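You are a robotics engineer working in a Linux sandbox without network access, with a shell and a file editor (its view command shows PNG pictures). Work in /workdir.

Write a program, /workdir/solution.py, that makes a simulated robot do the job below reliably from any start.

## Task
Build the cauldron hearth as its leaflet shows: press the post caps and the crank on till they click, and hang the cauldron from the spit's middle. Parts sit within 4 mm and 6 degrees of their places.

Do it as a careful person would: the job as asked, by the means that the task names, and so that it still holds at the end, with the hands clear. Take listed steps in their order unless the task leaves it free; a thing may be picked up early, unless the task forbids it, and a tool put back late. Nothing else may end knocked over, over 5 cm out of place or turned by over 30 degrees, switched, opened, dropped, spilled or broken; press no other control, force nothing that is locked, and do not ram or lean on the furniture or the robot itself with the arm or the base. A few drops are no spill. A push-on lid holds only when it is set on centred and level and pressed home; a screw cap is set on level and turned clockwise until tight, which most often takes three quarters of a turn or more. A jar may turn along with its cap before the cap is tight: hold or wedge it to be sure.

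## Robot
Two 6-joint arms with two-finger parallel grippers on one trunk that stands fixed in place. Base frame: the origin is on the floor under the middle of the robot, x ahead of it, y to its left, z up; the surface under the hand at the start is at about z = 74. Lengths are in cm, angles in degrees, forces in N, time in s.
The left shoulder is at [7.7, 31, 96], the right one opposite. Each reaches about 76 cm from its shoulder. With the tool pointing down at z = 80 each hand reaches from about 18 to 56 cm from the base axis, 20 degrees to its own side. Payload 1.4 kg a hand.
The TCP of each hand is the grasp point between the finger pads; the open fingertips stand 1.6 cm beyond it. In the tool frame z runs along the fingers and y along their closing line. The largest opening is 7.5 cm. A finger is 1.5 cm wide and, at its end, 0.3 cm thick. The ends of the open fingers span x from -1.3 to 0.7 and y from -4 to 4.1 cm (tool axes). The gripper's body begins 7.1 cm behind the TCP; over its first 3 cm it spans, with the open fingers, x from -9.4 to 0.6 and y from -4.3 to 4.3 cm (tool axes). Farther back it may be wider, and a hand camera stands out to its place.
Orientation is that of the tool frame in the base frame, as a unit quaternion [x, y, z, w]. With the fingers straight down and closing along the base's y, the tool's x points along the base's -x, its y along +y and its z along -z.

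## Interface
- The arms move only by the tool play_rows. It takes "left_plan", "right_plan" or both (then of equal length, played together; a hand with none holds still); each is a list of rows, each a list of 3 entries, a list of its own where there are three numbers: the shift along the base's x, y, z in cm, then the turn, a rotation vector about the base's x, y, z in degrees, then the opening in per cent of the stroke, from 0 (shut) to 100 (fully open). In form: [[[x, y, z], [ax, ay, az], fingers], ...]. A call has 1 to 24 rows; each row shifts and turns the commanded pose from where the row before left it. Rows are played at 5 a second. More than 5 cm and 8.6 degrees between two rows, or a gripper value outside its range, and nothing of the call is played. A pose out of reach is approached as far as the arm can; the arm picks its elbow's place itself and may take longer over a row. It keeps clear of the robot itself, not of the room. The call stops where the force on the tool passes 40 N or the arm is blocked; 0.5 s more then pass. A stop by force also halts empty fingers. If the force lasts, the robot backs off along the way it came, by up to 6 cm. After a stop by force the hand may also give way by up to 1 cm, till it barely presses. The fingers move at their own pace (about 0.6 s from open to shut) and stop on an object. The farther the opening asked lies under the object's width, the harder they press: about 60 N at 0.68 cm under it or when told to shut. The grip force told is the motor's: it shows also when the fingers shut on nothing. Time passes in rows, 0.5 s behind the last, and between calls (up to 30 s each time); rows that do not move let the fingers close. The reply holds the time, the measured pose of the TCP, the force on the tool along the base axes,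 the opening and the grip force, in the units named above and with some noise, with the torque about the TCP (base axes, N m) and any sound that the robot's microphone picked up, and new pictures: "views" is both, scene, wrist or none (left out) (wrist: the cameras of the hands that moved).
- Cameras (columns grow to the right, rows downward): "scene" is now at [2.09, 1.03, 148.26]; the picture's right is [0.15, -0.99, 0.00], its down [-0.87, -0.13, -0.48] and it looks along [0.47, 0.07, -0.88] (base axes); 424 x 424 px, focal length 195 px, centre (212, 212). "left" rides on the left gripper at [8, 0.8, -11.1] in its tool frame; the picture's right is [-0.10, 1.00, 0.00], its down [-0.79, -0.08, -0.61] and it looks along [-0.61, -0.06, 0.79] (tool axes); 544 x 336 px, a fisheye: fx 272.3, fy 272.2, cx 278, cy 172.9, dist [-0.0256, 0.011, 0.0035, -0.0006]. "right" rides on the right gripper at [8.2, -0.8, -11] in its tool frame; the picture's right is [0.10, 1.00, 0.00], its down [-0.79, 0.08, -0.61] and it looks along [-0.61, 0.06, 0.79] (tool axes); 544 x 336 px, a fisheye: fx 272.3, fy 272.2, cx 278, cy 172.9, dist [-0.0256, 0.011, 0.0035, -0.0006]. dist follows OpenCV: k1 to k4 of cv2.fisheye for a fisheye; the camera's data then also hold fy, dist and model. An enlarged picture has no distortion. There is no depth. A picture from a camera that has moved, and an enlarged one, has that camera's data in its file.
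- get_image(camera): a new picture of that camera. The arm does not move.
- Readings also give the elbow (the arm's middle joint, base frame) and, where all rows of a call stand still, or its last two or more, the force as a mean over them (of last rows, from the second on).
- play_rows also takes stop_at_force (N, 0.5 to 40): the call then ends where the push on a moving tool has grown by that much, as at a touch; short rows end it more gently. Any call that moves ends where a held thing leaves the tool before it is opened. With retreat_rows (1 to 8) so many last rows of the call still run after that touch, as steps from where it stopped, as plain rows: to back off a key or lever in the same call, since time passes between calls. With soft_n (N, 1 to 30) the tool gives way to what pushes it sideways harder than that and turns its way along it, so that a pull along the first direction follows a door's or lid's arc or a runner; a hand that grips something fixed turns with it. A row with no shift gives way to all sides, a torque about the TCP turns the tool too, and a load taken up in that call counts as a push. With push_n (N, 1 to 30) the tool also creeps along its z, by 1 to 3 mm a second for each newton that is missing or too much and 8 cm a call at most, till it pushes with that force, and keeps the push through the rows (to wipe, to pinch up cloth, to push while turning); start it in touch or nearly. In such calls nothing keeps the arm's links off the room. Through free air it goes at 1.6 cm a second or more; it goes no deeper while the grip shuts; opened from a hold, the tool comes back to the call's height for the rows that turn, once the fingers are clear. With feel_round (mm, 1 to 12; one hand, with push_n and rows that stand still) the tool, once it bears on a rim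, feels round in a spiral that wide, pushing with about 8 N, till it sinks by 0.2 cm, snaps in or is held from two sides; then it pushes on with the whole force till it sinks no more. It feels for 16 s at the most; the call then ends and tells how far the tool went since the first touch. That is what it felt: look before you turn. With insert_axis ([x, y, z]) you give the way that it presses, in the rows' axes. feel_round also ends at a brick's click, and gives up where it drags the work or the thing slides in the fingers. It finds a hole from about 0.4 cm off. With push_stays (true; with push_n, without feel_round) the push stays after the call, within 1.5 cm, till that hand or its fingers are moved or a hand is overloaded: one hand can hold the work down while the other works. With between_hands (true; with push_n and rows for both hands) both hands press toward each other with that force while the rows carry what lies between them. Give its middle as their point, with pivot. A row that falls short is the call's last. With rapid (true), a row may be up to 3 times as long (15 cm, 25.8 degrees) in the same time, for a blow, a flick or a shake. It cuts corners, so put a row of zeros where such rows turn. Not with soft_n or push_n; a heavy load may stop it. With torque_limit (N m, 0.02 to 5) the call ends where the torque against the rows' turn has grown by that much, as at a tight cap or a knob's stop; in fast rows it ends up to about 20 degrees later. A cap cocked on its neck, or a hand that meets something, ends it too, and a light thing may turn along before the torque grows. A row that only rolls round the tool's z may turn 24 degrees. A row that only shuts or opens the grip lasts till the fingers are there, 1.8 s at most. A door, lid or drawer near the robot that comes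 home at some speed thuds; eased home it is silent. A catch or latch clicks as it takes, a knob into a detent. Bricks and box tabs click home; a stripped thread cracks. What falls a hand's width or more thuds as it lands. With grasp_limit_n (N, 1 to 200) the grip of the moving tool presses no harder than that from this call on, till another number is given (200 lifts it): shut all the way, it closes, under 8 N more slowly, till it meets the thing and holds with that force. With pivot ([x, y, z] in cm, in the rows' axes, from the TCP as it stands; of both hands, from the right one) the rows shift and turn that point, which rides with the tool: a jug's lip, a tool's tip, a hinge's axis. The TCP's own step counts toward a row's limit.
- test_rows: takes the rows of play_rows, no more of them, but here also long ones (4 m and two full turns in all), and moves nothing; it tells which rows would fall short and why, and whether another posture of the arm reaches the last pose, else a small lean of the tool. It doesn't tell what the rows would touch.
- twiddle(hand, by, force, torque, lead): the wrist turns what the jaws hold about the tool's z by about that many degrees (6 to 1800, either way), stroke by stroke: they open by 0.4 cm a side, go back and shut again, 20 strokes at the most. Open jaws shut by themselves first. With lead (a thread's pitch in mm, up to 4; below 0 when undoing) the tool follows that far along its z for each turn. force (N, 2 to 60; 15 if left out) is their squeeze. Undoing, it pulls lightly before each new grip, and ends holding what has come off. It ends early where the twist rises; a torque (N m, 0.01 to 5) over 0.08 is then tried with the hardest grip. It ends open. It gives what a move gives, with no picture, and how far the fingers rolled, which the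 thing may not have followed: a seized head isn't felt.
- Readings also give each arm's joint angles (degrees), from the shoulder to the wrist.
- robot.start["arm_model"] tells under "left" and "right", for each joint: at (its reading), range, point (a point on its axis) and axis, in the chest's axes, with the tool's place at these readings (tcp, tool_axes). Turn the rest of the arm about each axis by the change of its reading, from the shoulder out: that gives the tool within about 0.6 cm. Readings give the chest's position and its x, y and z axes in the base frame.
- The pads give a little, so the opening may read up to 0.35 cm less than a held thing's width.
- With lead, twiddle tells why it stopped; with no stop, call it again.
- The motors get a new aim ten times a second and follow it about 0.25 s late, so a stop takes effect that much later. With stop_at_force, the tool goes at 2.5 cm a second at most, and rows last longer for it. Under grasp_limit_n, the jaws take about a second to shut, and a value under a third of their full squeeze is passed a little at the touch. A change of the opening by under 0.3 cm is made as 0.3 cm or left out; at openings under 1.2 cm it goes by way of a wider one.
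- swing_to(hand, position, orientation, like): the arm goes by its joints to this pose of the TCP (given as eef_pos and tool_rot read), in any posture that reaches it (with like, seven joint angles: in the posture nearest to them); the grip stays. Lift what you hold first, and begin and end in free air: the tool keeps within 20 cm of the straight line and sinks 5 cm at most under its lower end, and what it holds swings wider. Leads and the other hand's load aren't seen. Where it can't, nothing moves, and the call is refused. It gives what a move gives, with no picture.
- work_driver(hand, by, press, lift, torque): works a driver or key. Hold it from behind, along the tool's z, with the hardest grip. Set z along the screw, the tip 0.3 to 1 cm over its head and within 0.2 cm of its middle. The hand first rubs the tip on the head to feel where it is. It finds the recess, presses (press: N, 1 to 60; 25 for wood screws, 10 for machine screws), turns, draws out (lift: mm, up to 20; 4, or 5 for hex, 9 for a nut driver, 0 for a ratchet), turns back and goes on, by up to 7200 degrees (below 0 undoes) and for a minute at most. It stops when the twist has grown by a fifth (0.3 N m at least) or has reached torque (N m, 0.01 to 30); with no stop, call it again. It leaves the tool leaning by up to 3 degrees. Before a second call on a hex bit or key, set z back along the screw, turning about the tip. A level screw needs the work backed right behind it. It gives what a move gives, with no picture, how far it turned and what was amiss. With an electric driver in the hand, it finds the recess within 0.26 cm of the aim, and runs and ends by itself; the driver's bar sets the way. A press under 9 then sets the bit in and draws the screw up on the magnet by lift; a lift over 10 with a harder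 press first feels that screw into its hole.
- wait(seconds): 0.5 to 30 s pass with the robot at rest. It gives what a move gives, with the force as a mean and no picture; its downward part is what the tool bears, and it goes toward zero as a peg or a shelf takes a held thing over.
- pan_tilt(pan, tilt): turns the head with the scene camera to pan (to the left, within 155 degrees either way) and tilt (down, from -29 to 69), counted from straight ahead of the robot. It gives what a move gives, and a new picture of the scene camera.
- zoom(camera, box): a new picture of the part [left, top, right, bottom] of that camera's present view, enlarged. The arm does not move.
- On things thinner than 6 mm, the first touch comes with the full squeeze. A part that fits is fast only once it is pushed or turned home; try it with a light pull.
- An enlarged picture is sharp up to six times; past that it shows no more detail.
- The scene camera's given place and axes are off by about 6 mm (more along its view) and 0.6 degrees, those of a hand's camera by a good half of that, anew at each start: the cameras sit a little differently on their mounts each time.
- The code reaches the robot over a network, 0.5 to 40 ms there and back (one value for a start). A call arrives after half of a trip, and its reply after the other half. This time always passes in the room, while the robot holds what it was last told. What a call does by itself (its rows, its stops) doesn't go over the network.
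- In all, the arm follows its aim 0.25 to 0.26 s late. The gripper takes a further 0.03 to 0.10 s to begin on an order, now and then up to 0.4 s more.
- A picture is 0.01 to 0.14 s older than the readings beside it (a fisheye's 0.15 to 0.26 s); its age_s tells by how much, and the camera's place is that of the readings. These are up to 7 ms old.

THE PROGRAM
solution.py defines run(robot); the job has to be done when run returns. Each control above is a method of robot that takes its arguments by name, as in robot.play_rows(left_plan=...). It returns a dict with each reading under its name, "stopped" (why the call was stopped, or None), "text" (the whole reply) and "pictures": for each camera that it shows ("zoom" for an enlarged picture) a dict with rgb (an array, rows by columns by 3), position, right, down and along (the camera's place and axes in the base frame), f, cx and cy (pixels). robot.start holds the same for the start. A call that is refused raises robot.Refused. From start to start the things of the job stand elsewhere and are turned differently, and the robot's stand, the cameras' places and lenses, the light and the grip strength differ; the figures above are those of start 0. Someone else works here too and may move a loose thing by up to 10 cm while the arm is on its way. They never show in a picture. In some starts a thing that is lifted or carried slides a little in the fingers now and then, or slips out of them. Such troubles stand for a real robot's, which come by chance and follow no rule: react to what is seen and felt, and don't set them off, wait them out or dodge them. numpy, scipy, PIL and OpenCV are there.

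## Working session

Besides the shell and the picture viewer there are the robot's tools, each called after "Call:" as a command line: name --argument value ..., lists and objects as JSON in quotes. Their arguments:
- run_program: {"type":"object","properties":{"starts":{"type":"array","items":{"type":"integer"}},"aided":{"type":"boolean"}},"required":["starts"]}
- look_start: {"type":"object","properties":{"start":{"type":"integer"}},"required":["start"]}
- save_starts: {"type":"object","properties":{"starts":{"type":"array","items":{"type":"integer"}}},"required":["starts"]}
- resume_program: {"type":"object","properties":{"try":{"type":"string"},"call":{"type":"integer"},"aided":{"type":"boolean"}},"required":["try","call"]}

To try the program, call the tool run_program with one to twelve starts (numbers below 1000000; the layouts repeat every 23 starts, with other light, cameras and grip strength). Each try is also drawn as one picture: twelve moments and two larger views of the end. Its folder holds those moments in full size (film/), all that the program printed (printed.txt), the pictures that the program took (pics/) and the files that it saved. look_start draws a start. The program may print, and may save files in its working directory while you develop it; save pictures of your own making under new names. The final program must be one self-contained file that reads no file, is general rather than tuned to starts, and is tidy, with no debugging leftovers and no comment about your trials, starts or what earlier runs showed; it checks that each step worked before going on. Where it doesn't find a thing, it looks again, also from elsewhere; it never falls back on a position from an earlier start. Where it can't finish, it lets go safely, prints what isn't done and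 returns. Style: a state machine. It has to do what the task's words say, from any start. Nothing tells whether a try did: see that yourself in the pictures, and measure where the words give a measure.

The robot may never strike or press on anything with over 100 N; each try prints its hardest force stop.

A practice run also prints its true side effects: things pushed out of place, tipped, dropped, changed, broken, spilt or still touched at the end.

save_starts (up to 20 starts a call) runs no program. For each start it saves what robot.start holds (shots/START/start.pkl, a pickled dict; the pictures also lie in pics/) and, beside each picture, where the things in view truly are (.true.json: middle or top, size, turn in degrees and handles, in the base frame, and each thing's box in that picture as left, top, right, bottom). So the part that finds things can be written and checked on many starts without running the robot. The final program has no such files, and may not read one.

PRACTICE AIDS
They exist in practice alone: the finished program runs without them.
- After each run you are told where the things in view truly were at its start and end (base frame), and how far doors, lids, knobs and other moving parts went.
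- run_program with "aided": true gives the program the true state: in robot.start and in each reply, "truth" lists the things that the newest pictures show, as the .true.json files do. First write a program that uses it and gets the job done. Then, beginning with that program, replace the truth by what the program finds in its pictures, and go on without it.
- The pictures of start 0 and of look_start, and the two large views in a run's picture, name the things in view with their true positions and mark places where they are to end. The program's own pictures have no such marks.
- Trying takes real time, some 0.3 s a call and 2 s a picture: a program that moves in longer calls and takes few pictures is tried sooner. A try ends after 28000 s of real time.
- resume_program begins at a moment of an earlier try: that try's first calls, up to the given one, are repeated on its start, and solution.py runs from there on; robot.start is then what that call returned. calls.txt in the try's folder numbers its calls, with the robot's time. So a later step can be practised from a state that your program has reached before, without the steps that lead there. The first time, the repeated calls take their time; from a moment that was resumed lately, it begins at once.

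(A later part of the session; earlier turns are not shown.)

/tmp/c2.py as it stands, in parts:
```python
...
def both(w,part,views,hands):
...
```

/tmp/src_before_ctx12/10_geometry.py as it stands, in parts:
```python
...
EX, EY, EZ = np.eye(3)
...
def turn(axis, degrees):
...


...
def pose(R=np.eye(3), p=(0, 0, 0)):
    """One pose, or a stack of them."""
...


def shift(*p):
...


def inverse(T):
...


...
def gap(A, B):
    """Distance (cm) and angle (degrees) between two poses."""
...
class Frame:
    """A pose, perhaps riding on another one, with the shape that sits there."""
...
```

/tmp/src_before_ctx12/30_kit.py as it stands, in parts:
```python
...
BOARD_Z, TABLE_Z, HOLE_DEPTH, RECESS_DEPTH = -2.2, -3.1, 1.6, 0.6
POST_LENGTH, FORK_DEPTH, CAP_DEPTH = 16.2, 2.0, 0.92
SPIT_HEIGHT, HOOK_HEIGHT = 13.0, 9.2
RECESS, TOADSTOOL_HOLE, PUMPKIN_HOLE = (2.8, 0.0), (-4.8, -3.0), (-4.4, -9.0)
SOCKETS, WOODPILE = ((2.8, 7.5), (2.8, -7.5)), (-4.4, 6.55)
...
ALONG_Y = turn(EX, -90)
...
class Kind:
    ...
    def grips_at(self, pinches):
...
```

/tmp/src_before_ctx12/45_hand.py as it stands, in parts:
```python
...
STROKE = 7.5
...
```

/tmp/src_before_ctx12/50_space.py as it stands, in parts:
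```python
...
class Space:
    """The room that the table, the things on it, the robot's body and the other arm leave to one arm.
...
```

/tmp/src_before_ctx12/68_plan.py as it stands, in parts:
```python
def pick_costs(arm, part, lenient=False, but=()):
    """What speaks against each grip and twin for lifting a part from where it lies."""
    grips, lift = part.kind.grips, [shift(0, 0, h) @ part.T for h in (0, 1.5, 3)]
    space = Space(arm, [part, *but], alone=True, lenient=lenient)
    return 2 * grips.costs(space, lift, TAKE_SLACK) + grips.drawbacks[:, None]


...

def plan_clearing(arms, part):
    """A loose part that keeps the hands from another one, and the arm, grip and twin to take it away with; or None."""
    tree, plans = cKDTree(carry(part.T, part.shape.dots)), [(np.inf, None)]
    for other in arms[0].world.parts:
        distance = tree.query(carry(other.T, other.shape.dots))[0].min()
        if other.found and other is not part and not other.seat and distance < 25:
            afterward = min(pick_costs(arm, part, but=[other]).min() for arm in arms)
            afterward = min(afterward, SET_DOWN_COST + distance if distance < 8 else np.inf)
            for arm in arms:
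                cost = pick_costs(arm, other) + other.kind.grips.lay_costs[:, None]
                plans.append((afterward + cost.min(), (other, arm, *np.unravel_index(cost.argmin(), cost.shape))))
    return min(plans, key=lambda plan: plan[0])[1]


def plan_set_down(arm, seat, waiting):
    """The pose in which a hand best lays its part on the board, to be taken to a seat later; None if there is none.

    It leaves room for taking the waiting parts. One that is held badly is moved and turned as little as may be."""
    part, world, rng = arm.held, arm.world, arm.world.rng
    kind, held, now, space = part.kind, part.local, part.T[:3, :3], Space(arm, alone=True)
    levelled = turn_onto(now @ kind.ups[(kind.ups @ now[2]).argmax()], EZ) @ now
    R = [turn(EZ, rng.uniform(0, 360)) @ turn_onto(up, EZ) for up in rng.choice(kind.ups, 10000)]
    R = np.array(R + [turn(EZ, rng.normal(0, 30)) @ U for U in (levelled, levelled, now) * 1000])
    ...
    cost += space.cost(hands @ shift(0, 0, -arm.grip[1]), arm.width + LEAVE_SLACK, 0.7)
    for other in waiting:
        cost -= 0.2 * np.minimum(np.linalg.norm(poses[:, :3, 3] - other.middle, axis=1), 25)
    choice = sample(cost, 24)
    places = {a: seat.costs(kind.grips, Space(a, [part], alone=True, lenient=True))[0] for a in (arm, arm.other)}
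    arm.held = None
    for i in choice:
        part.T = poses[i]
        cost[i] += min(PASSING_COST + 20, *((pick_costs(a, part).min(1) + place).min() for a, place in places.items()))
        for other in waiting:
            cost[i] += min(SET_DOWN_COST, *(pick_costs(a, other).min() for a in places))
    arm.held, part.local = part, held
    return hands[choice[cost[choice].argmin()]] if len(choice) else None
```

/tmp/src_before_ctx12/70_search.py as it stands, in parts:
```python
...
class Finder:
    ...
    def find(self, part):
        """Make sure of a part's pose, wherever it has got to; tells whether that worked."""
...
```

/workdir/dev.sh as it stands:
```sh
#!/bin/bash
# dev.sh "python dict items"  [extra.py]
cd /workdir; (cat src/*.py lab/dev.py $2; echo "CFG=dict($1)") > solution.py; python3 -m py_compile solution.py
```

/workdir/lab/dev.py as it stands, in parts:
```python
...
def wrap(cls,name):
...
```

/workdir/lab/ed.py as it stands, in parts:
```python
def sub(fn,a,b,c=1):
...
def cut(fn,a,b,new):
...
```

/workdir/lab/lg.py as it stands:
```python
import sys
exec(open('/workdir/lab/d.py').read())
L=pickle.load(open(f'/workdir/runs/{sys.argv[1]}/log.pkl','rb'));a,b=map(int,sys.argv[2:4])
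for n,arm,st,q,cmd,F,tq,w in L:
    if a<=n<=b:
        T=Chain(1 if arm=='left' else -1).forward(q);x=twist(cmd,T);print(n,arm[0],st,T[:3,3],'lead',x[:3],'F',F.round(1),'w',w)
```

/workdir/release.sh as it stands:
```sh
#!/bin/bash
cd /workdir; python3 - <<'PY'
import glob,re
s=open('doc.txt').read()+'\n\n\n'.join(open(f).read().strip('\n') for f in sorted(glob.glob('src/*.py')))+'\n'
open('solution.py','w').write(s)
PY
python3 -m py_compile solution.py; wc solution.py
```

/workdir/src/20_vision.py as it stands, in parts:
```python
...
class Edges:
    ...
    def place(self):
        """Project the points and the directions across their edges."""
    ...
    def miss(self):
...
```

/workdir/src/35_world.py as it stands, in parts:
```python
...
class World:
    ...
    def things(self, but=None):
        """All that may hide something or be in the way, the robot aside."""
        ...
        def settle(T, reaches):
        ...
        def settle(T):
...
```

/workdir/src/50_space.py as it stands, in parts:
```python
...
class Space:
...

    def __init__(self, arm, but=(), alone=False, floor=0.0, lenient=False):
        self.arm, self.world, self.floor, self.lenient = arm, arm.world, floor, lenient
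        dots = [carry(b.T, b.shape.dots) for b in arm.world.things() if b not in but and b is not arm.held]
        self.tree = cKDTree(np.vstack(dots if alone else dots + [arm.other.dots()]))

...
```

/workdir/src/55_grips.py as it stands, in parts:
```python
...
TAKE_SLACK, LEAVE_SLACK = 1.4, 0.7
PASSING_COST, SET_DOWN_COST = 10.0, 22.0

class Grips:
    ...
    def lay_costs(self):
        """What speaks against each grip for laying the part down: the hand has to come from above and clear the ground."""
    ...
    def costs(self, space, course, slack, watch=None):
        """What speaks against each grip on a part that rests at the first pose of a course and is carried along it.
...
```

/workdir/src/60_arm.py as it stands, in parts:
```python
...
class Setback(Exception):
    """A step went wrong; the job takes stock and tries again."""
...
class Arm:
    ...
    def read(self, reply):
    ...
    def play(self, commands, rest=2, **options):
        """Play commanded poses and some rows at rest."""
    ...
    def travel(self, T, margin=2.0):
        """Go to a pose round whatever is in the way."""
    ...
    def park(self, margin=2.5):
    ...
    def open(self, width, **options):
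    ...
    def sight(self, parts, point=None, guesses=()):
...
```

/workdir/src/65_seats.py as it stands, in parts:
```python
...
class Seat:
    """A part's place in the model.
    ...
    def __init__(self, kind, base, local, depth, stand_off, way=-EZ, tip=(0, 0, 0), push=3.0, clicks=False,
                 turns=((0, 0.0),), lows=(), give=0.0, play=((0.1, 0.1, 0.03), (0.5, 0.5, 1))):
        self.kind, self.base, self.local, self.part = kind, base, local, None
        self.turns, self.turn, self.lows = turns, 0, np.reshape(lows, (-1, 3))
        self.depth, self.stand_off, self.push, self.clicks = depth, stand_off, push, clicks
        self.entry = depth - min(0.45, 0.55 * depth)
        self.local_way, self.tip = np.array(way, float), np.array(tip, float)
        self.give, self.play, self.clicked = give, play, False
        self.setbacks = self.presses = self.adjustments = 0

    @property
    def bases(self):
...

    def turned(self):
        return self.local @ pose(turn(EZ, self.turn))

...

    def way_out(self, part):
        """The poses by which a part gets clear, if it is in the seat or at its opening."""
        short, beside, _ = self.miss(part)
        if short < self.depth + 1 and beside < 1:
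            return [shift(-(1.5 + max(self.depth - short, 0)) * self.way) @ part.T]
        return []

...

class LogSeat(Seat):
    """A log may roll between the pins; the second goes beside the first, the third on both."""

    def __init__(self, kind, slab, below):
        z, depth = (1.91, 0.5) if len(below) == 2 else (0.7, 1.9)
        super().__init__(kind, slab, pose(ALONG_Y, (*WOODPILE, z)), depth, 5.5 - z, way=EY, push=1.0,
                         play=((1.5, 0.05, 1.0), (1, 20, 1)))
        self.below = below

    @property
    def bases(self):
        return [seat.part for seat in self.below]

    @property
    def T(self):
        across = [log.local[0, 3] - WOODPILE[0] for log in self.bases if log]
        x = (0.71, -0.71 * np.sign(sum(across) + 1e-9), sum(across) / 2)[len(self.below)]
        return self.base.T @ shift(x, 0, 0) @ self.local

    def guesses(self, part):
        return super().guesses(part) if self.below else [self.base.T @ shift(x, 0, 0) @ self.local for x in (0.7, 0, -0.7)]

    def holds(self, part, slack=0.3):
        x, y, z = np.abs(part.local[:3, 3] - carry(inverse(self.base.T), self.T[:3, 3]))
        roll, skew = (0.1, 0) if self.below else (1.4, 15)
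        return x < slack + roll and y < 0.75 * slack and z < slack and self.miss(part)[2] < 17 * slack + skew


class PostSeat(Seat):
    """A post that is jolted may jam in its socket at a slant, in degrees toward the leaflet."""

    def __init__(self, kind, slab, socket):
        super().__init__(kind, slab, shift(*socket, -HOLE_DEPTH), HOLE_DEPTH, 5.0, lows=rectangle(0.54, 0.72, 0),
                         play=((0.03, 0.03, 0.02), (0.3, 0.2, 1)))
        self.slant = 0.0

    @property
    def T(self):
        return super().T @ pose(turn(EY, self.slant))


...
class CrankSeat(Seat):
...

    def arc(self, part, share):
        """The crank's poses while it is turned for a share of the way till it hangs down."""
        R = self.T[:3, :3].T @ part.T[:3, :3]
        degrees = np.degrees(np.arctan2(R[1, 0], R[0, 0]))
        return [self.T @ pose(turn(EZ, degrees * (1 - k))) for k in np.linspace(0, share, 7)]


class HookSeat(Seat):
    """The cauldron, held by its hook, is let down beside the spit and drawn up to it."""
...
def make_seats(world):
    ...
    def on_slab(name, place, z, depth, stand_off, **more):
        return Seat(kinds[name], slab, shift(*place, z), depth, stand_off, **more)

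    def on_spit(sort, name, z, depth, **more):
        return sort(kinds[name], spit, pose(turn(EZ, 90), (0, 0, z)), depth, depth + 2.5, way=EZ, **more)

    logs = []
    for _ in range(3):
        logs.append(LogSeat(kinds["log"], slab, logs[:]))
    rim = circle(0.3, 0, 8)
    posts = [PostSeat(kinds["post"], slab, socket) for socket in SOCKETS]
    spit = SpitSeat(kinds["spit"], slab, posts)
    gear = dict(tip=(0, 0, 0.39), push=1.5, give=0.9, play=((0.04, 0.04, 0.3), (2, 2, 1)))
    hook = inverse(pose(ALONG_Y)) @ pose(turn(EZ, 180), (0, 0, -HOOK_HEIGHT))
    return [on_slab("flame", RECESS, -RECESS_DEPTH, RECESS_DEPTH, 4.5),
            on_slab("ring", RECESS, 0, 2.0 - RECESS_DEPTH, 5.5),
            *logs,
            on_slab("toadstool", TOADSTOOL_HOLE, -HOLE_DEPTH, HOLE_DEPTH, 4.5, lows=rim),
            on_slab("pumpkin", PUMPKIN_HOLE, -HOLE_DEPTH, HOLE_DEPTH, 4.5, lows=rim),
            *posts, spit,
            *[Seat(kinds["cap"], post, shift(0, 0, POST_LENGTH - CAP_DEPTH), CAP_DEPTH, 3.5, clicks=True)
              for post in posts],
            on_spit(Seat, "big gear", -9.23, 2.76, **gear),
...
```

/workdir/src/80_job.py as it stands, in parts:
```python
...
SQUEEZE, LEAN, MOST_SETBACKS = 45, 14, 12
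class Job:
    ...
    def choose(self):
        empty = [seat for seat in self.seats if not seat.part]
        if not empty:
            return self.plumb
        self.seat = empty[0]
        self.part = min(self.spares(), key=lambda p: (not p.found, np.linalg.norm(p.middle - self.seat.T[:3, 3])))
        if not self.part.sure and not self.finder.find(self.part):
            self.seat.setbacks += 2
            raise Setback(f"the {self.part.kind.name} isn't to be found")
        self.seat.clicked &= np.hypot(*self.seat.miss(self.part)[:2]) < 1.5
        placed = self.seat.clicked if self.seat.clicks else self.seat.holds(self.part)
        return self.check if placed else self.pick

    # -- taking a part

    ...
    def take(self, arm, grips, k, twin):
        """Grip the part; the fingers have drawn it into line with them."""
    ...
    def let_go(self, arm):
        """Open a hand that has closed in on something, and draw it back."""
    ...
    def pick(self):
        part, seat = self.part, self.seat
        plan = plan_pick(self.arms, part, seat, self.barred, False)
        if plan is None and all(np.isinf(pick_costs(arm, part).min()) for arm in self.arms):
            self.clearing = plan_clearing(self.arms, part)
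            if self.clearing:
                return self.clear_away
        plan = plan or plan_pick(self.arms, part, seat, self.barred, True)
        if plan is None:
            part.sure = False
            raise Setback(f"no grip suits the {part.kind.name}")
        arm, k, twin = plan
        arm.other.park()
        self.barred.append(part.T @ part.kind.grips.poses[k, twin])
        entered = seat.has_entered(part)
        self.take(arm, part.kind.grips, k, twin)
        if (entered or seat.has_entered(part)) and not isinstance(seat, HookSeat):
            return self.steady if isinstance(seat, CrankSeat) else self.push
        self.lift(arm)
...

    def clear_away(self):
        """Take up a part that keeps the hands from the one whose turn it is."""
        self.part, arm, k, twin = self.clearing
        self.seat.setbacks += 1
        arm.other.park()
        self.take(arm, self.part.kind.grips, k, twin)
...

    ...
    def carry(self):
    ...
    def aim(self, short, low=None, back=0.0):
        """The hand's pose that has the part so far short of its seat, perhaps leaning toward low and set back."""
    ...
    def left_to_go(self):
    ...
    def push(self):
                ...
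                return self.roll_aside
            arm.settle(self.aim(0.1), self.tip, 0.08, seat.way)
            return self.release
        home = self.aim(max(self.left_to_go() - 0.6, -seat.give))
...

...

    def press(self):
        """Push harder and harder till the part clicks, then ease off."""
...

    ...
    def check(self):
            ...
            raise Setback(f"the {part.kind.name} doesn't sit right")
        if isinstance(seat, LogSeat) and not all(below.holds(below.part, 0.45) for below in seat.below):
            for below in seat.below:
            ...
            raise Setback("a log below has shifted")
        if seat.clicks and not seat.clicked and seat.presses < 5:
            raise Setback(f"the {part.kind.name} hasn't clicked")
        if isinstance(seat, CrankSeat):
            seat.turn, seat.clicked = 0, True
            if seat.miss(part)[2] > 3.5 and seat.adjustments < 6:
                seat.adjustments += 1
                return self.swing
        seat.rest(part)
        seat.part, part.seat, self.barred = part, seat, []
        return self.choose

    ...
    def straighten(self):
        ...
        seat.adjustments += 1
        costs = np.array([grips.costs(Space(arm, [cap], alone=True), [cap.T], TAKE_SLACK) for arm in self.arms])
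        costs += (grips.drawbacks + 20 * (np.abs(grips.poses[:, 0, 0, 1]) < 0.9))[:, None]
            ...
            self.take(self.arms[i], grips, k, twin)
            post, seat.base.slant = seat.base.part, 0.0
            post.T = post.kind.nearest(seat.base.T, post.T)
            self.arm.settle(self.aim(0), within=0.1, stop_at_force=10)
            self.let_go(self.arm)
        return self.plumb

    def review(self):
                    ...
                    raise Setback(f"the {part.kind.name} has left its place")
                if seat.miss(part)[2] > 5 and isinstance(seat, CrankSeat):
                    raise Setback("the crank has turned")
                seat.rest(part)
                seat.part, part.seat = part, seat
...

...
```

View /tmp/o.png

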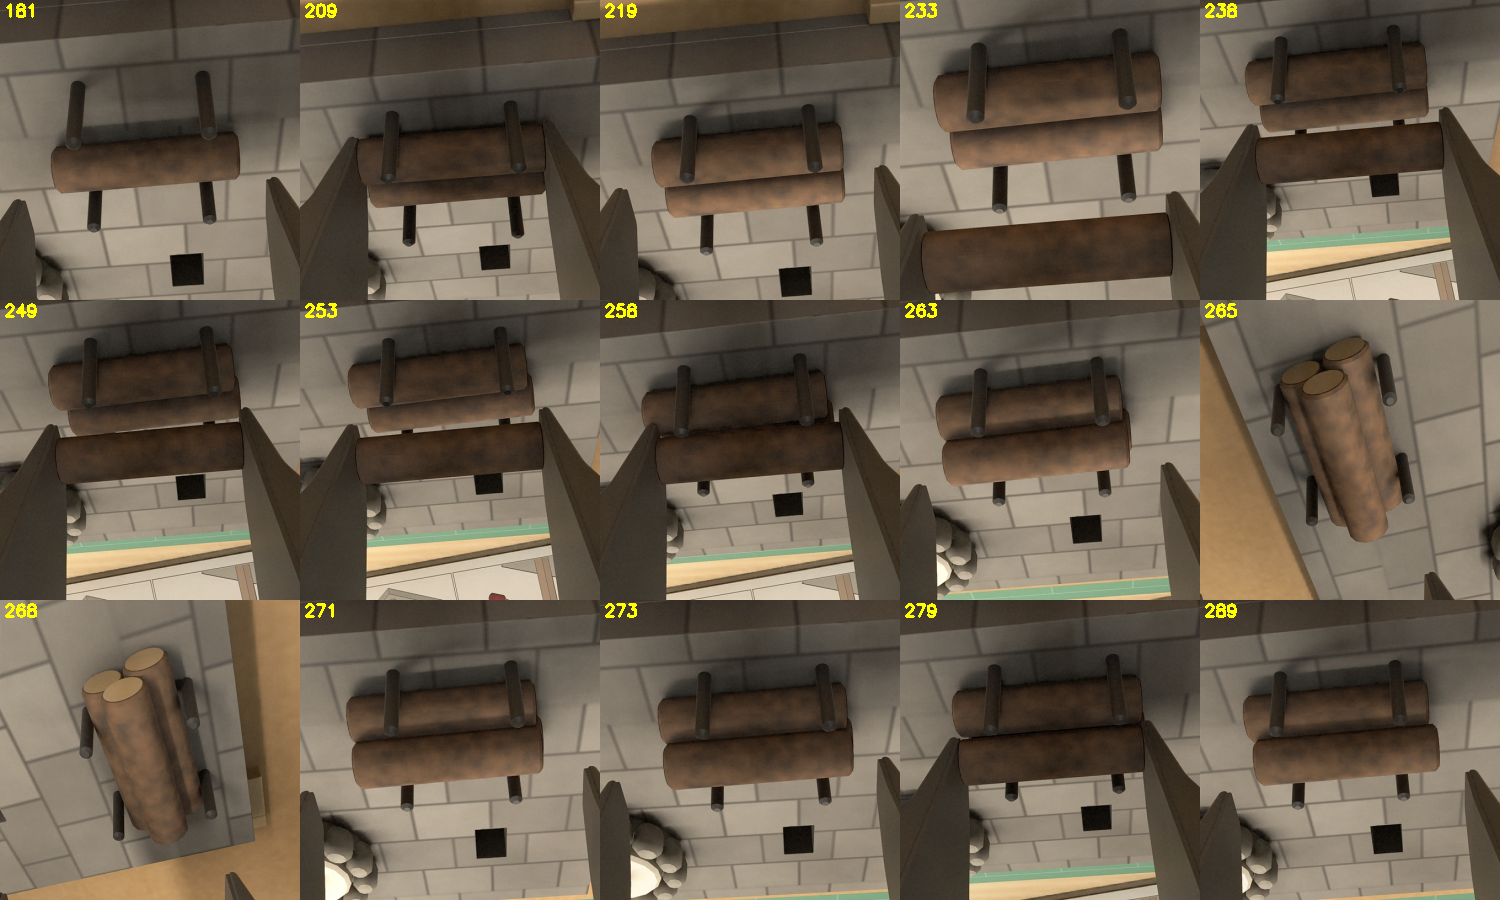

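```bash
cd /workdir; cat > /tmp/e3.py <<'EOF'
exec(open('/workdir/lab/ed.py').read())
# --- look-ahead
sub('50_','''    def __init__(self, arm, but=(), alone=False, floor=0.0, lenient=False):''','''    def __init__(self, arm, but=(), alone=False, floor=0.0, lenient=False, also=()):''')
sub('50_','''for b in arm.world.things() if b not in but and b is not arm.held]''','''for b in [*arm.world.things(), *also] if b not in but and b is not arm.held]''')
sub('68_','def pick_costs(arm, part, lenient=False, but=()):','# ---------------------------------------------------------------- plans\n\ndef pick_costs(arm, part, lenient=False, but=(), also=()):')
sub('68_','alone=True, lenient=lenient)\n    return 2 *','alone=True, lenient=lenient, also=also)\n    return 2 *')
cut('68_','def plan_clearing','def plan_set_down','''def cheapest(costs):
    """Of the costs that each arm has for each grip and twin: the least, and that arm, grip and twin."""
    arm = min(costs, key=lambda arm: costs[arm].min())
    return costs[arm].min(), (arm, *np.unravel_index(costs[arm].argmin(), costs[arm].shape))


def plan_removal(arms, part, lenient=False):
    """The cost of taking a part up to lay it elsewhere, and the arm, grip and twin for that."""
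    return cheapest({arm: pick_costs(arm, part, lenient) + part.kind.grips.lay_costs[:, None] for arm in arms})


def plan_clearing(arms, part):
    """A loose part that keeps the hands from another one, and the arm, grip and twin to take it away with; or None."""
    tree, plans = cKDTree(carry(part.T, part.shape.dots)), [(np.inf, None)]
    for other in arms[0].world.parts:
        distance = tree.query(carry(other.T, other.shape.dots))[0].min()
        if other.found and other is not part and not other.seat and distance < 25:
            afterward = min(pick_costs(arm, part, but=[other]).min() for arm in arms)
            cost, plan = plan_removal(arms, other)
            plans.append((cost + min(afterward, SET_DOWN_COST + distance if distance < 8 else np.inf), (other, *plan)))
    return min(plans, key=lambda plan: plan[0])[1]


def plan_rescue(arms, seats):
    """A loose part that the hearth would shut in before its turn, and the arm, grip and twin to move it with; or None."""
    for part in arms[0].world.parts:
        if part.found and not part.seat:
            built = next(seat for seat in seats if seat.kind is part.kind and not seat.part).yet_to_come()
            later = min(pick_costs(arm, part, True, also=built).min() for arm in arms)
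            if later > RESCUE_COST:
                cost, plan = plan_removal(arms, part, True)
                if cost + RESCUE_COST < later:
                    return part, *plan
    return None


''')
sub('68_','''        cost[i] += min(PASSING_COST + 20, *((pick_costs(a, part).min(1) + place).min() for a, place in places.items()))
''','''        later = [(pick_costs(a, part, also=seat.yet_to_come()).min(1) + place).min() for a, place in places.items()]
        cost[i] += min(PASSING_COST + 20, *later)
''')
sub('55_','PASSING_COST, SET_DOWN_COST = 10.0, 22.0','RESCUE_COST, PASSING_COST, SET_DOWN_COST = 7.0, 10.0, 22.0')
sub('65_','''        self.setbacks = self.presses = self.adjustments = 0
''','''        self.setbacks = self.presses = self.adjustments = 0
        self.earlier = []
''')
sub('65_','''    def turned(self):''','''    def yet_to_come(self):
        """The parts that aren't on yet but will be by this seat's turn."""
        return [Frame(seat.T, shape=seat.kind.shape) for seat in self.earlier if not seat.part]

    def turned(self):''')
sub('65_','''    def way_out(self, part):
        """The poses''','''    def awry(self, part):
        """How far a part that is on still needs adjusting, as a share of what will pass."""
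        return 0.0

    def way_out(self, part):
        """The poses''')
cut('65_','class LogSeat','class PostSeat','''class LogSeat(Seat):
    """A log may roll between the pins till the second lies beside it; the third goes on both."""

    def __init__(self, kind, slab, pile):
        z, depth = (1.91, 0.5) if len(pile) == 2 else (0.7, 1.9)
        super().__init__(kind, slab, pose(ALONG_Y, (*WOODPILE, z)), depth, 5.5 - z, way=EY, push=1.0)
        self.pile, self.below, self.entry = pile, pile[:], max(self.entry, 0.9)

    @property
    def bases(self):
        return [seat.part for seat in self.below]

    @property
    def T(self):
        first = self.pile[0].part
        x = -0.71 if first and first.local[0, 3] < WOODPILE[0] else 0.71
        return self.base.T @ shift((x, -x, 0)[len(self.below)], 0, 0) @ self.local

    def guesses(self, part):
        return super().guesses(part) if self.below else [self.base.T @ shift(x, 0, 0) @ self.local for x in (0.7, 0, -0.7)]

    def holds(self, part, slack=0.3):
        x, y, z = np.abs(part.local[:3, 3] - carry(inverse(self.base.T), self.T[:3, 3]))
        roll, skew = (0.1, 0) if self.below else (1.4, 15)
        return x < slack + roll and y < 0.85 and z < slack and self.miss(part)[2] < 17 * slack + skew

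    def awry(self, part):
        return max(abs(log.local[1, 3] - WOODPILE[1]) for log in [part, *self.bases]) / 0.2

    def rest(self, part):
        alone = not self.below and not self.pile[1].part
        self.play = (1.5 if alone else 0.1, 0.05, 1.0), (1, 20 if alone else 2, 1)
        super().rest(part)


''')
sub('65_','''    def arc(self, part, share):''','''    def awry(self, part):
        return gap(part.T, self.T)[1] / 3.5

    def arc(self, part, share):''')
sub('65_','logs.append(LogSeat(kinds["log"], slab, logs[:]))','logs.append(LogSeat(kinds["log"], slab, logs))')
cut('65_','    return [on_slab("flame"',None,'''    seats = [on_slab("flame", RECESS, -RECESS_DEPTH, RECESS_DEPTH, 4.5),
             on_slab("ring", RECESS, 0, 2.0 - RECESS_DEPTH, 5.5),
             *logs,
             on_slab("toadstool", TOADSTOOL_HOLE, -HOLE_DEPTH, HOLE_DEPTH, 4.5, lows=rim),
             on_slab("pumpkin", PUMPKIN_HOLE, -HOLE_DEPTH, HOLE_DEPTH, 4.5, lows=rim),
             *posts, spit,
             *[Seat(kinds["cap"], post, shift(0, 0, POST_LENGTH - CAP_DEPTH), CAP_DEPTH, 3.5, clicks=True)
               for post in posts],
             on_spit(Seat, "big gear", -9.23, 2.76, **gear),
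             on_spit(Seat, "little gear", -10.03, 1.96, **gear),
             on_spit(CrankSeat, "crank", -10.45, 1.15, push=2.5, clicks=True, play=((0.03, 0.03, 0.1), (0.5, 0.5, 5)),
                     turns=[(a, abs(a) / 45) for a in (0, 45, -45, 90, -90, 135, -135)]),
             HookSeat(kinds["cauldron"], spit, hook, 1.0, 4.0, tip=(0, 0, HOOK_HEIGHT))]
    for i, seat in enumerate(seats):
        seat.earlier = seats[:i]
    return seats
''')
# --- job
sub('80_','''        return self.check if placed else self.pick

''','''        if placed:
            return self.check
        return self.look_ahead if isinstance(self.seat, PostSeat) and self.seat.adjustments < 4 else self.pick

    def look_ahead(self):
        """Before a post goes up, fetch what would then be out of reach behind it."""
        self.clearing = plan_rescue(self.arms, self.seats)
        self.seat.adjustments += bool(self.clearing)
        return self.clear_away if self.clearing else self.pick

''')
sub('80_','''            if self.clearing:
                return self.clear_away
        plan = plan or''','''            if self.clearing:
                seat.setbacks += 1
                return self.clear_away if seat.setbacks < MOST_SETBACKS else self.finish
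        plan = plan or''')
sub('80_','''        """Take up a part that keeps the hands from the one whose turn it is."""
        self.part, arm, k, twin = self.clearing
        self.seat.setbacks += 1
''','''        """Take up a part that is in the way, or would be hard to get at later."""
        self.part, arm, k, twin = self.clearing
        if not self.part.sure:
            self.finder.find(self.part)
            return self.choose
''')
sub('80_','''            arm.settle(self.aim(0.1), self.tip, 0.08, seat.way)
''','''            arm.settle(self.aim(max(self.left_to_go(), 0.1)), self.tip, 0.08, seat.way)
''')
sub('80_','''    def press(self):''','''    def square_up(self):
        """Shut a hand gently on the ends of the logs, which lines them up in their place."""
        logs, T = [self.part, *self.seat.bases], self.seat.pile[0].T @ shift(0, -0.3, 0)
        T[:2, 3] = carry(self.world.slab.T, (*WOODPILE, 0))[:2]
        grips = self.part.kind.grips_at([((0, 0, 0), EZ, STROKE - TAKE_SLACK, 0)])
        cost, (arm, k, twin) = cheapest({arm: grips.costs(Space(arm, logs, alone=True), [T], TAKE_SLACK)
                                         - 2 * (T @ grips.poses)[..., 2, 2] ** 2 for arm in self.arms})
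        if np.isinf(cost):
            raise Setback("the logs can't be squared up")
        self.arm, T = arm, T @ grips.poses[k, twin]
        arm.other.park()
        arm.open(STROKE)
        arm.travel(T @ shift(0, 0, -5))
        arm.sight(logs)
        arm.grip = (STROKE - TAKE_SLACK, 5)
        arm.settle(T @ shift(0, 0, -2.5), within=0.15)
        arm.sight(logs)
        arm.settle(T, within=0.08, stop_at_force=10)
        arm.open(0, grasp_limit_n=10)
        arm.play([], 5)
        for log in logs:
            log.T = shift((T[:3, 3] - log.middle) @ T[:3, 1] * T[:3, 1]) @ log.T
        return self.release

    def press(self):''')
cut('80_','        if isinstance(seat, LogSeat) and not all(below','        seat.rest(part)\n        seat.part, part.seat, self.barred','''        if seat.clicks and not seat.clicked and seat.presses < 5:
            raise Setback(f"the {part.kind.name} hasn't clicked")
        seat.turn, seat.clicked = 0, seat.clicks
        if seat.awry(part) > 1 and seat.adjustments < 6:
            seat.adjustments += 1
            return self.swing if isinstance(seat, CrankSeat) else self.square_up
''')
sub('80_','''                if seat.miss(part)[2] > 5 and isinstance(seat, CrankSeat):
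                    raise Setback("the crank has turned")
''','''                if seat.awry(part) > 1.5:
                    raise Setback(f"the {part.kind.name} has come awry")
''')
cut('80_','        costs = np.array([grips.costs(Space(arm, [cap]','            post, seat.base.slant','''        drawbacks = (grips.drawbacks + 20 * (np.abs(grips.poses[:, 0, 0, 1]) < 0.9))[:, None]
        cost, (arm, k, twin) = cheapest({arm: grips.costs(Space(arm, [cap], alone=True), [cap.T], TAKE_SLACK) + drawbacks
                                         for arm in self.arms})
        if np.isfinite(cost):
            arm.other.park()
            self.take(arm, grips, k, twin)
''')
sub('80_','''            self.arm.settle(self.aim(0), within=0.1, stop_at_force=10)
            self.let_go(self.arm)
''','''            arm.settle(self.aim(0), within=0.1, stop_at_force=10)
            self.let_go(arm)
''')
EOF
python3 /tmp/e3.py; grep -n "seat.clicked\|adjustments" src/80_job.py; head -3 src/68_plan.py; ./release.sh; python3 lab/unused.py
```

```text
62:        self.seat.clicked &= np.hypot(*self.seat.miss(self.part)[:2]) < 1.5
63:        placed = self.seat.clicked if self.seat.clicks else self.seat.holds(self.part)
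66:        return self.look_ahead if isinstance(self.seat, PostSeat) and self.seat.adjustments < 4 else self.pick
71:        self.seat.adjustments += bool(self.clearing)
313:            if self.left_to_go() > 0.45 and len(seat.below) == 1 and seat.adjustments < 3:
328:        seat.adjustments += 1
367:        seat.clicked |= self.world.clicked
370:        if not seat.clicked:
416:        if not self.finder.confirm(seat, part, 0.7 if seat.clicked else 0.3, self.arm if near else None):
418:        if seat.clicks and not seat.clicked and seat.presses < 5:
420:        seat.turn, seat.clicked = 0, seat.clicks
421:        if seat.awry(part) > 1 and seat.adjustments < 6:
422:            seat.adjustments += 1
442:        if arm.held and (seat.clicked or seat.clicks and self.world.clicked):
443:            seat.clicked = True
489:            if isinstance(self.seat.base, PostSeat) and self.seat.base.slant and self.seat.adjustments < 3:
496:        self.part, seat.clicked = cap, True
497:        seat.adjustments += 1
517:                if not self.finder.confirm(seat, part, 0.7 if seat.clicked else 0.4):
# ---------------------------------------------------------------- plans

def pick_costs(arm, part, lenient=False, but=(), also=()):
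  3077  18796 152217 solution.py
local awry {'part'}
long lines []
```

```bash
cd /workdir; cat > /tmp/x_logs.py <<'EOF'
@wrap(Job,'aim')
def _(old,s,*a,**k):
    T=old(s,*a,**k)
    if isinstance(s.seat,LogSeat): T=shift(0,(0.3,-0.3,0.35)[len(s.seat.below)],0)@T
    return T
EOF
./dev.sh "v=0,only=[2,3,4],stop=('plumb',)" /tmp/x_logs.py
```

```text
(no output)
```

Call:
run_program --starts '[14,17]' --aided true

```text
start 14: the program ran to its end; ended at 371 s after 223 calls; force stops 0; side effects: none; picture: runs/042_start14/film.png
truly, at the start (base frame, cm): flame light middle [45.1, 22.8, 76.8], turned 126.0 degrees; fire ring middle [41.2, 47.2, 74.7], turned 80.0 degrees; forked post middle [61.1, 37.0, 83.0], turned -90.0 degrees; forked post middle [61.1, 31.2, 83.0], turned 0.0 degrees; spit bar middle [49.8, -23.0, 76.5], turned -90.0 degrees; big spit gear middle [60.3, -16.9, 77.4], turned 180.0 degrees; little spit gear middle [60.3, -11.4, 76.6], turned 180.0 degrees; hook cauldron middle [60.3, 25.0, 79.9], turned -70.0 degrees; fire log middle [39.5, 16.5, 75.6], turned 177.0 degrees; fire log middle [39.5, 7.0, 75.6], turned 177.0 degrees; fire log middle [39.5, -2.5, 75.6], turned 177.0 degrees; little pumpkin middle [51.1, -8.6, 77.2], turned 166.0 degrees; little toadstool middle [45.7, -14.9, 77.4], turned -115.0 degrees; post cap middle [65.8, 45.9, 75.1], turned 27.0 degrees; post cap middle [45.7, 31.3, 76.0], turned 29.0 degrees; spit crank middle [52.2, -14.0, 75.7], turned 0.0 degrees
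truly, at the end (base frame, cm): flame light middle [45.1, 22.8, 76.8], turned 126.0 degrees; fire ring middle [41.2, 47.2, 74.7], turned 80.0 degrees; forked post middle [61.1, 37.0, 83.0], turned -90.0 degrees; forked post middle [61.1, 31.2, 83.0], turned 0.0 degrees; spit bar middle [49.8, -23.0, 76.5], turned -90.0 degrees; big spit gear middle [60.3, -16.9, 77.4], turned 180.0 degrees; little spit gear middle [60.3, -11.4, 76.6], turned 180.0 degrees; hook cauldron middle [60.3, 25.0, 79.9], turned -70.0 degrees; fire log middle [49.6, 13.6, 77.8], turned 0.0 degrees; fire log middle [48.2, 13.6, 77.8], turned -1.0 degrees; fire log middle [48.9, 13.5, 78.9], turned 0.0 degrees; little pumpkin middle [51.1, -8.6, 77.2], turned 166.0 degrees; little toadstool middle [45.7, -14.9, 77.4], turned -115.0 degrees; post cap middle [65.8, 45.9, 75.1], turned 27.0 degrees; post cap middle [45.7, 31.3, 76.0], turned 29.0 degrees; spit crank middle [52.2, -14.0, 75.7], turned 0.0 degrees

start 17: the program ran to its end; ended at 405 s after 229 calls; force stops 0; side effects: none; picture: runs/042_start17/film.png
truly, at the start (base frame, cm): flame light middle [54.6, 2.7, 76.8], turned -29.0 degrees; fire ring middle [43.4, 27.4, 75.2], turned 138.0 degrees; forked post middle [51.1, 22.0, 83.0], turned -90.0 degrees; forked post middle [51.1, 16.2, 83.0], turned 0.0 degrees; spit bar middle [39.8, -38.0, 76.5], turned -90.0 degrees; big spit gear middle [50.3, -31.9, 77.4], turned 180.0 degrees; little spit gear middle [50.3, -26.4, 76.6], turned 180.0 degrees; hook cauldron middle [50.3, 10.0, 79.9], turned -70.0 degrees; fire log middle [29.5, 1.5, 75.6], turned 178.0 degrees; fire log middle [29.5, -8.0, 75.6], turned 178.0 degrees; fire log middle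 [29.5, -17.5, 75.6], turned 178.0 degrees; little pumpkin middle [24.7, -20.9, 76.3], turned -64.0 degrees; little toadstool middle [35.0, -26.6, 77.4], turned -22.0 degrees; post cap middle [54.0, 29.5, 75.1], turned 70.0 degrees; post cap middle [24.5, 3.6, 75.8], turned -132.0 degrees; spit crank middle [42.2, -29.0, 75.7], turned 0.0 degrees
truly, at the end (base frame, cm): flame light middle [54.6, 2.7, 76.8], turned -29.0 degrees; fire ring middle [43.4, 27.4, 75.2], turned 138.0 degrees; forked post middle [51.1, 22.0, 83.0], turned -90.0 degrees; forked post middle [51.1, 16.2, 83.0], turned 0.0 degrees; spit bar middle [39.8, -38.0, 76.5], turned -90.0 degrees; big spit gear middle [50.3, -31.9, 77.4], turned 180.0 degrees; little spit gear middle [50.3, -26.4, 76.6], turned 180.0 degrees; hook cauldron middle [50.3, 10.0, 79.9], turned -70.0 degrees; fire log middle [39.6, -1.6, 77.8], turned 169.0 degrees; fire log middle [38.2, -1.6, 77.8], turned 0.0 degrees; fire log middle [38.9, -1.6, 78.9], turned 0.0 degrees; little pumpkin middle [24.7, -20.9, 76.3], turned -64.0 degrees; little toadstool middle [35.0, -26.6, 77.4], turned -22.0 degrees; post cap middle [54.0, 29.5, 75.1], turned 70.0 degrees; post cap middle [24.5, 3.6, 75.8], turned -132.0 degrees; spit crank middle [42.2, -29.0, 75.7], turned 0.0 degrees
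```

```bash
cd /workdir; for s in 14 17; do grep -h "square\|placed\|miss\|setback" runs/042_start$s/full.txt | cut -c1-110; echo; done; n=$(grep "square_up" runs/042_start14/full.txt | tail -1 | cut -d' ' -f1); python3 lab/lg.py 042_start14 $((n-8)) $((n+3)) | cut -c1-120
```

```text
117 miss [0.1 0.63 0.75]
126 - square_up 6s
130 miss [-0.1 0.31 0.41]
130 placed log miss [-0.1 0.31 0.41] true off [-0.3 0.1 -0.] 115s
163 miss [0.06 0.37 1.52]
176 - square_up 8s
180 miss [0.21 0.09 0.49]
180 placed log miss [0.21 0.09 0.49] true off [0.1 0. -0.] 147s
208 miss [0.01 0.28 0.66]
219 - square_up 7s
223 miss [0.1 0.13 0.37]
223 placed log miss [0.1 0.13 0.37] true off [0.1 0. -0.1] 180s

123 miss [0.1 0.26 2.55]
133 - square_up 7s
137 miss [0.2 0.24 0.05]
137 placed log miss [0.2 0.24 0.05] true off [0. -0.2 -0.] 127s
170 miss [0.06 0.4 0.63]
180 - square_up 8s
184 miss [0.24 0.18 0.36]
184 placed log miss [0.24 0.18 0.36] true off [0. -0.1 -0.] 163s
216 miss [-0.04 0.39 2.02]
225 - square_up 7s
229 miss [0.09 0.15 1.39]
229 placed log miss [0.09 0.15 1.39] true off [0. -0.1 -0.1] 196s

0 212 l square_up [48.56 13.32 82.01] lead [-0.4 0.21 -0.69] F [-0.5 -0.3 0.4] w 7.50
0 213 l square_up [48.59 13.27 81.93] lead [-0.38 0.2 -0.53] F [0.6 -0.4 0.1] w 7.50
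0 215 l square_up [48.59 13.29 79.29] lead [-0.12 0.14 -0.57] F [-0.7 0.3 0.4] w 7.50
0 216 l square_up [48.72 13.2 79.16] lead [-0.09 0.17 -0.4] F [-1.5 0.5 0.] w 7.50
0 217 l square_up [48.85 13.23 79.28] lead [-0.19 0.21 -0.42] F [-1.4 0.3 0.2] w 7.50
0 218 l square_up [48.76 13.27 79.19] lead [-0.1 0.17 -0.33] F [-0.1 0. -0.1] w 5.38
0 219 l square_up [48.75 13.27 79.19] lead [-0.09 0.17 -0.33] F [0.2 -0. 0.1] w 5.38
0 220 l release [48.76 13.3 79.12] lead [-0.22 0.19 -0.4] F [1.6 -0.7 1.1] w 5.38
0 221 l release [48.68 13.32 79.13] lead [-0.14 0.17 -0.41] F [-1.1 0.5 0.] w 6.79
0 222 l release [48.32 13.36 83.93] lead [-0.08 0.05 0.21] F [0.2 -0.3 -0.6] w 6.79
```

```bash
cd /workdir; ./dev.sh "v=0"; rm -rf runs/038*/{pics,see,loc} runs/040_start13*/{pics,see,loc}; df -h . | tail -1
```

```text
/dev/vda        252G   36G   46G  44% /
```

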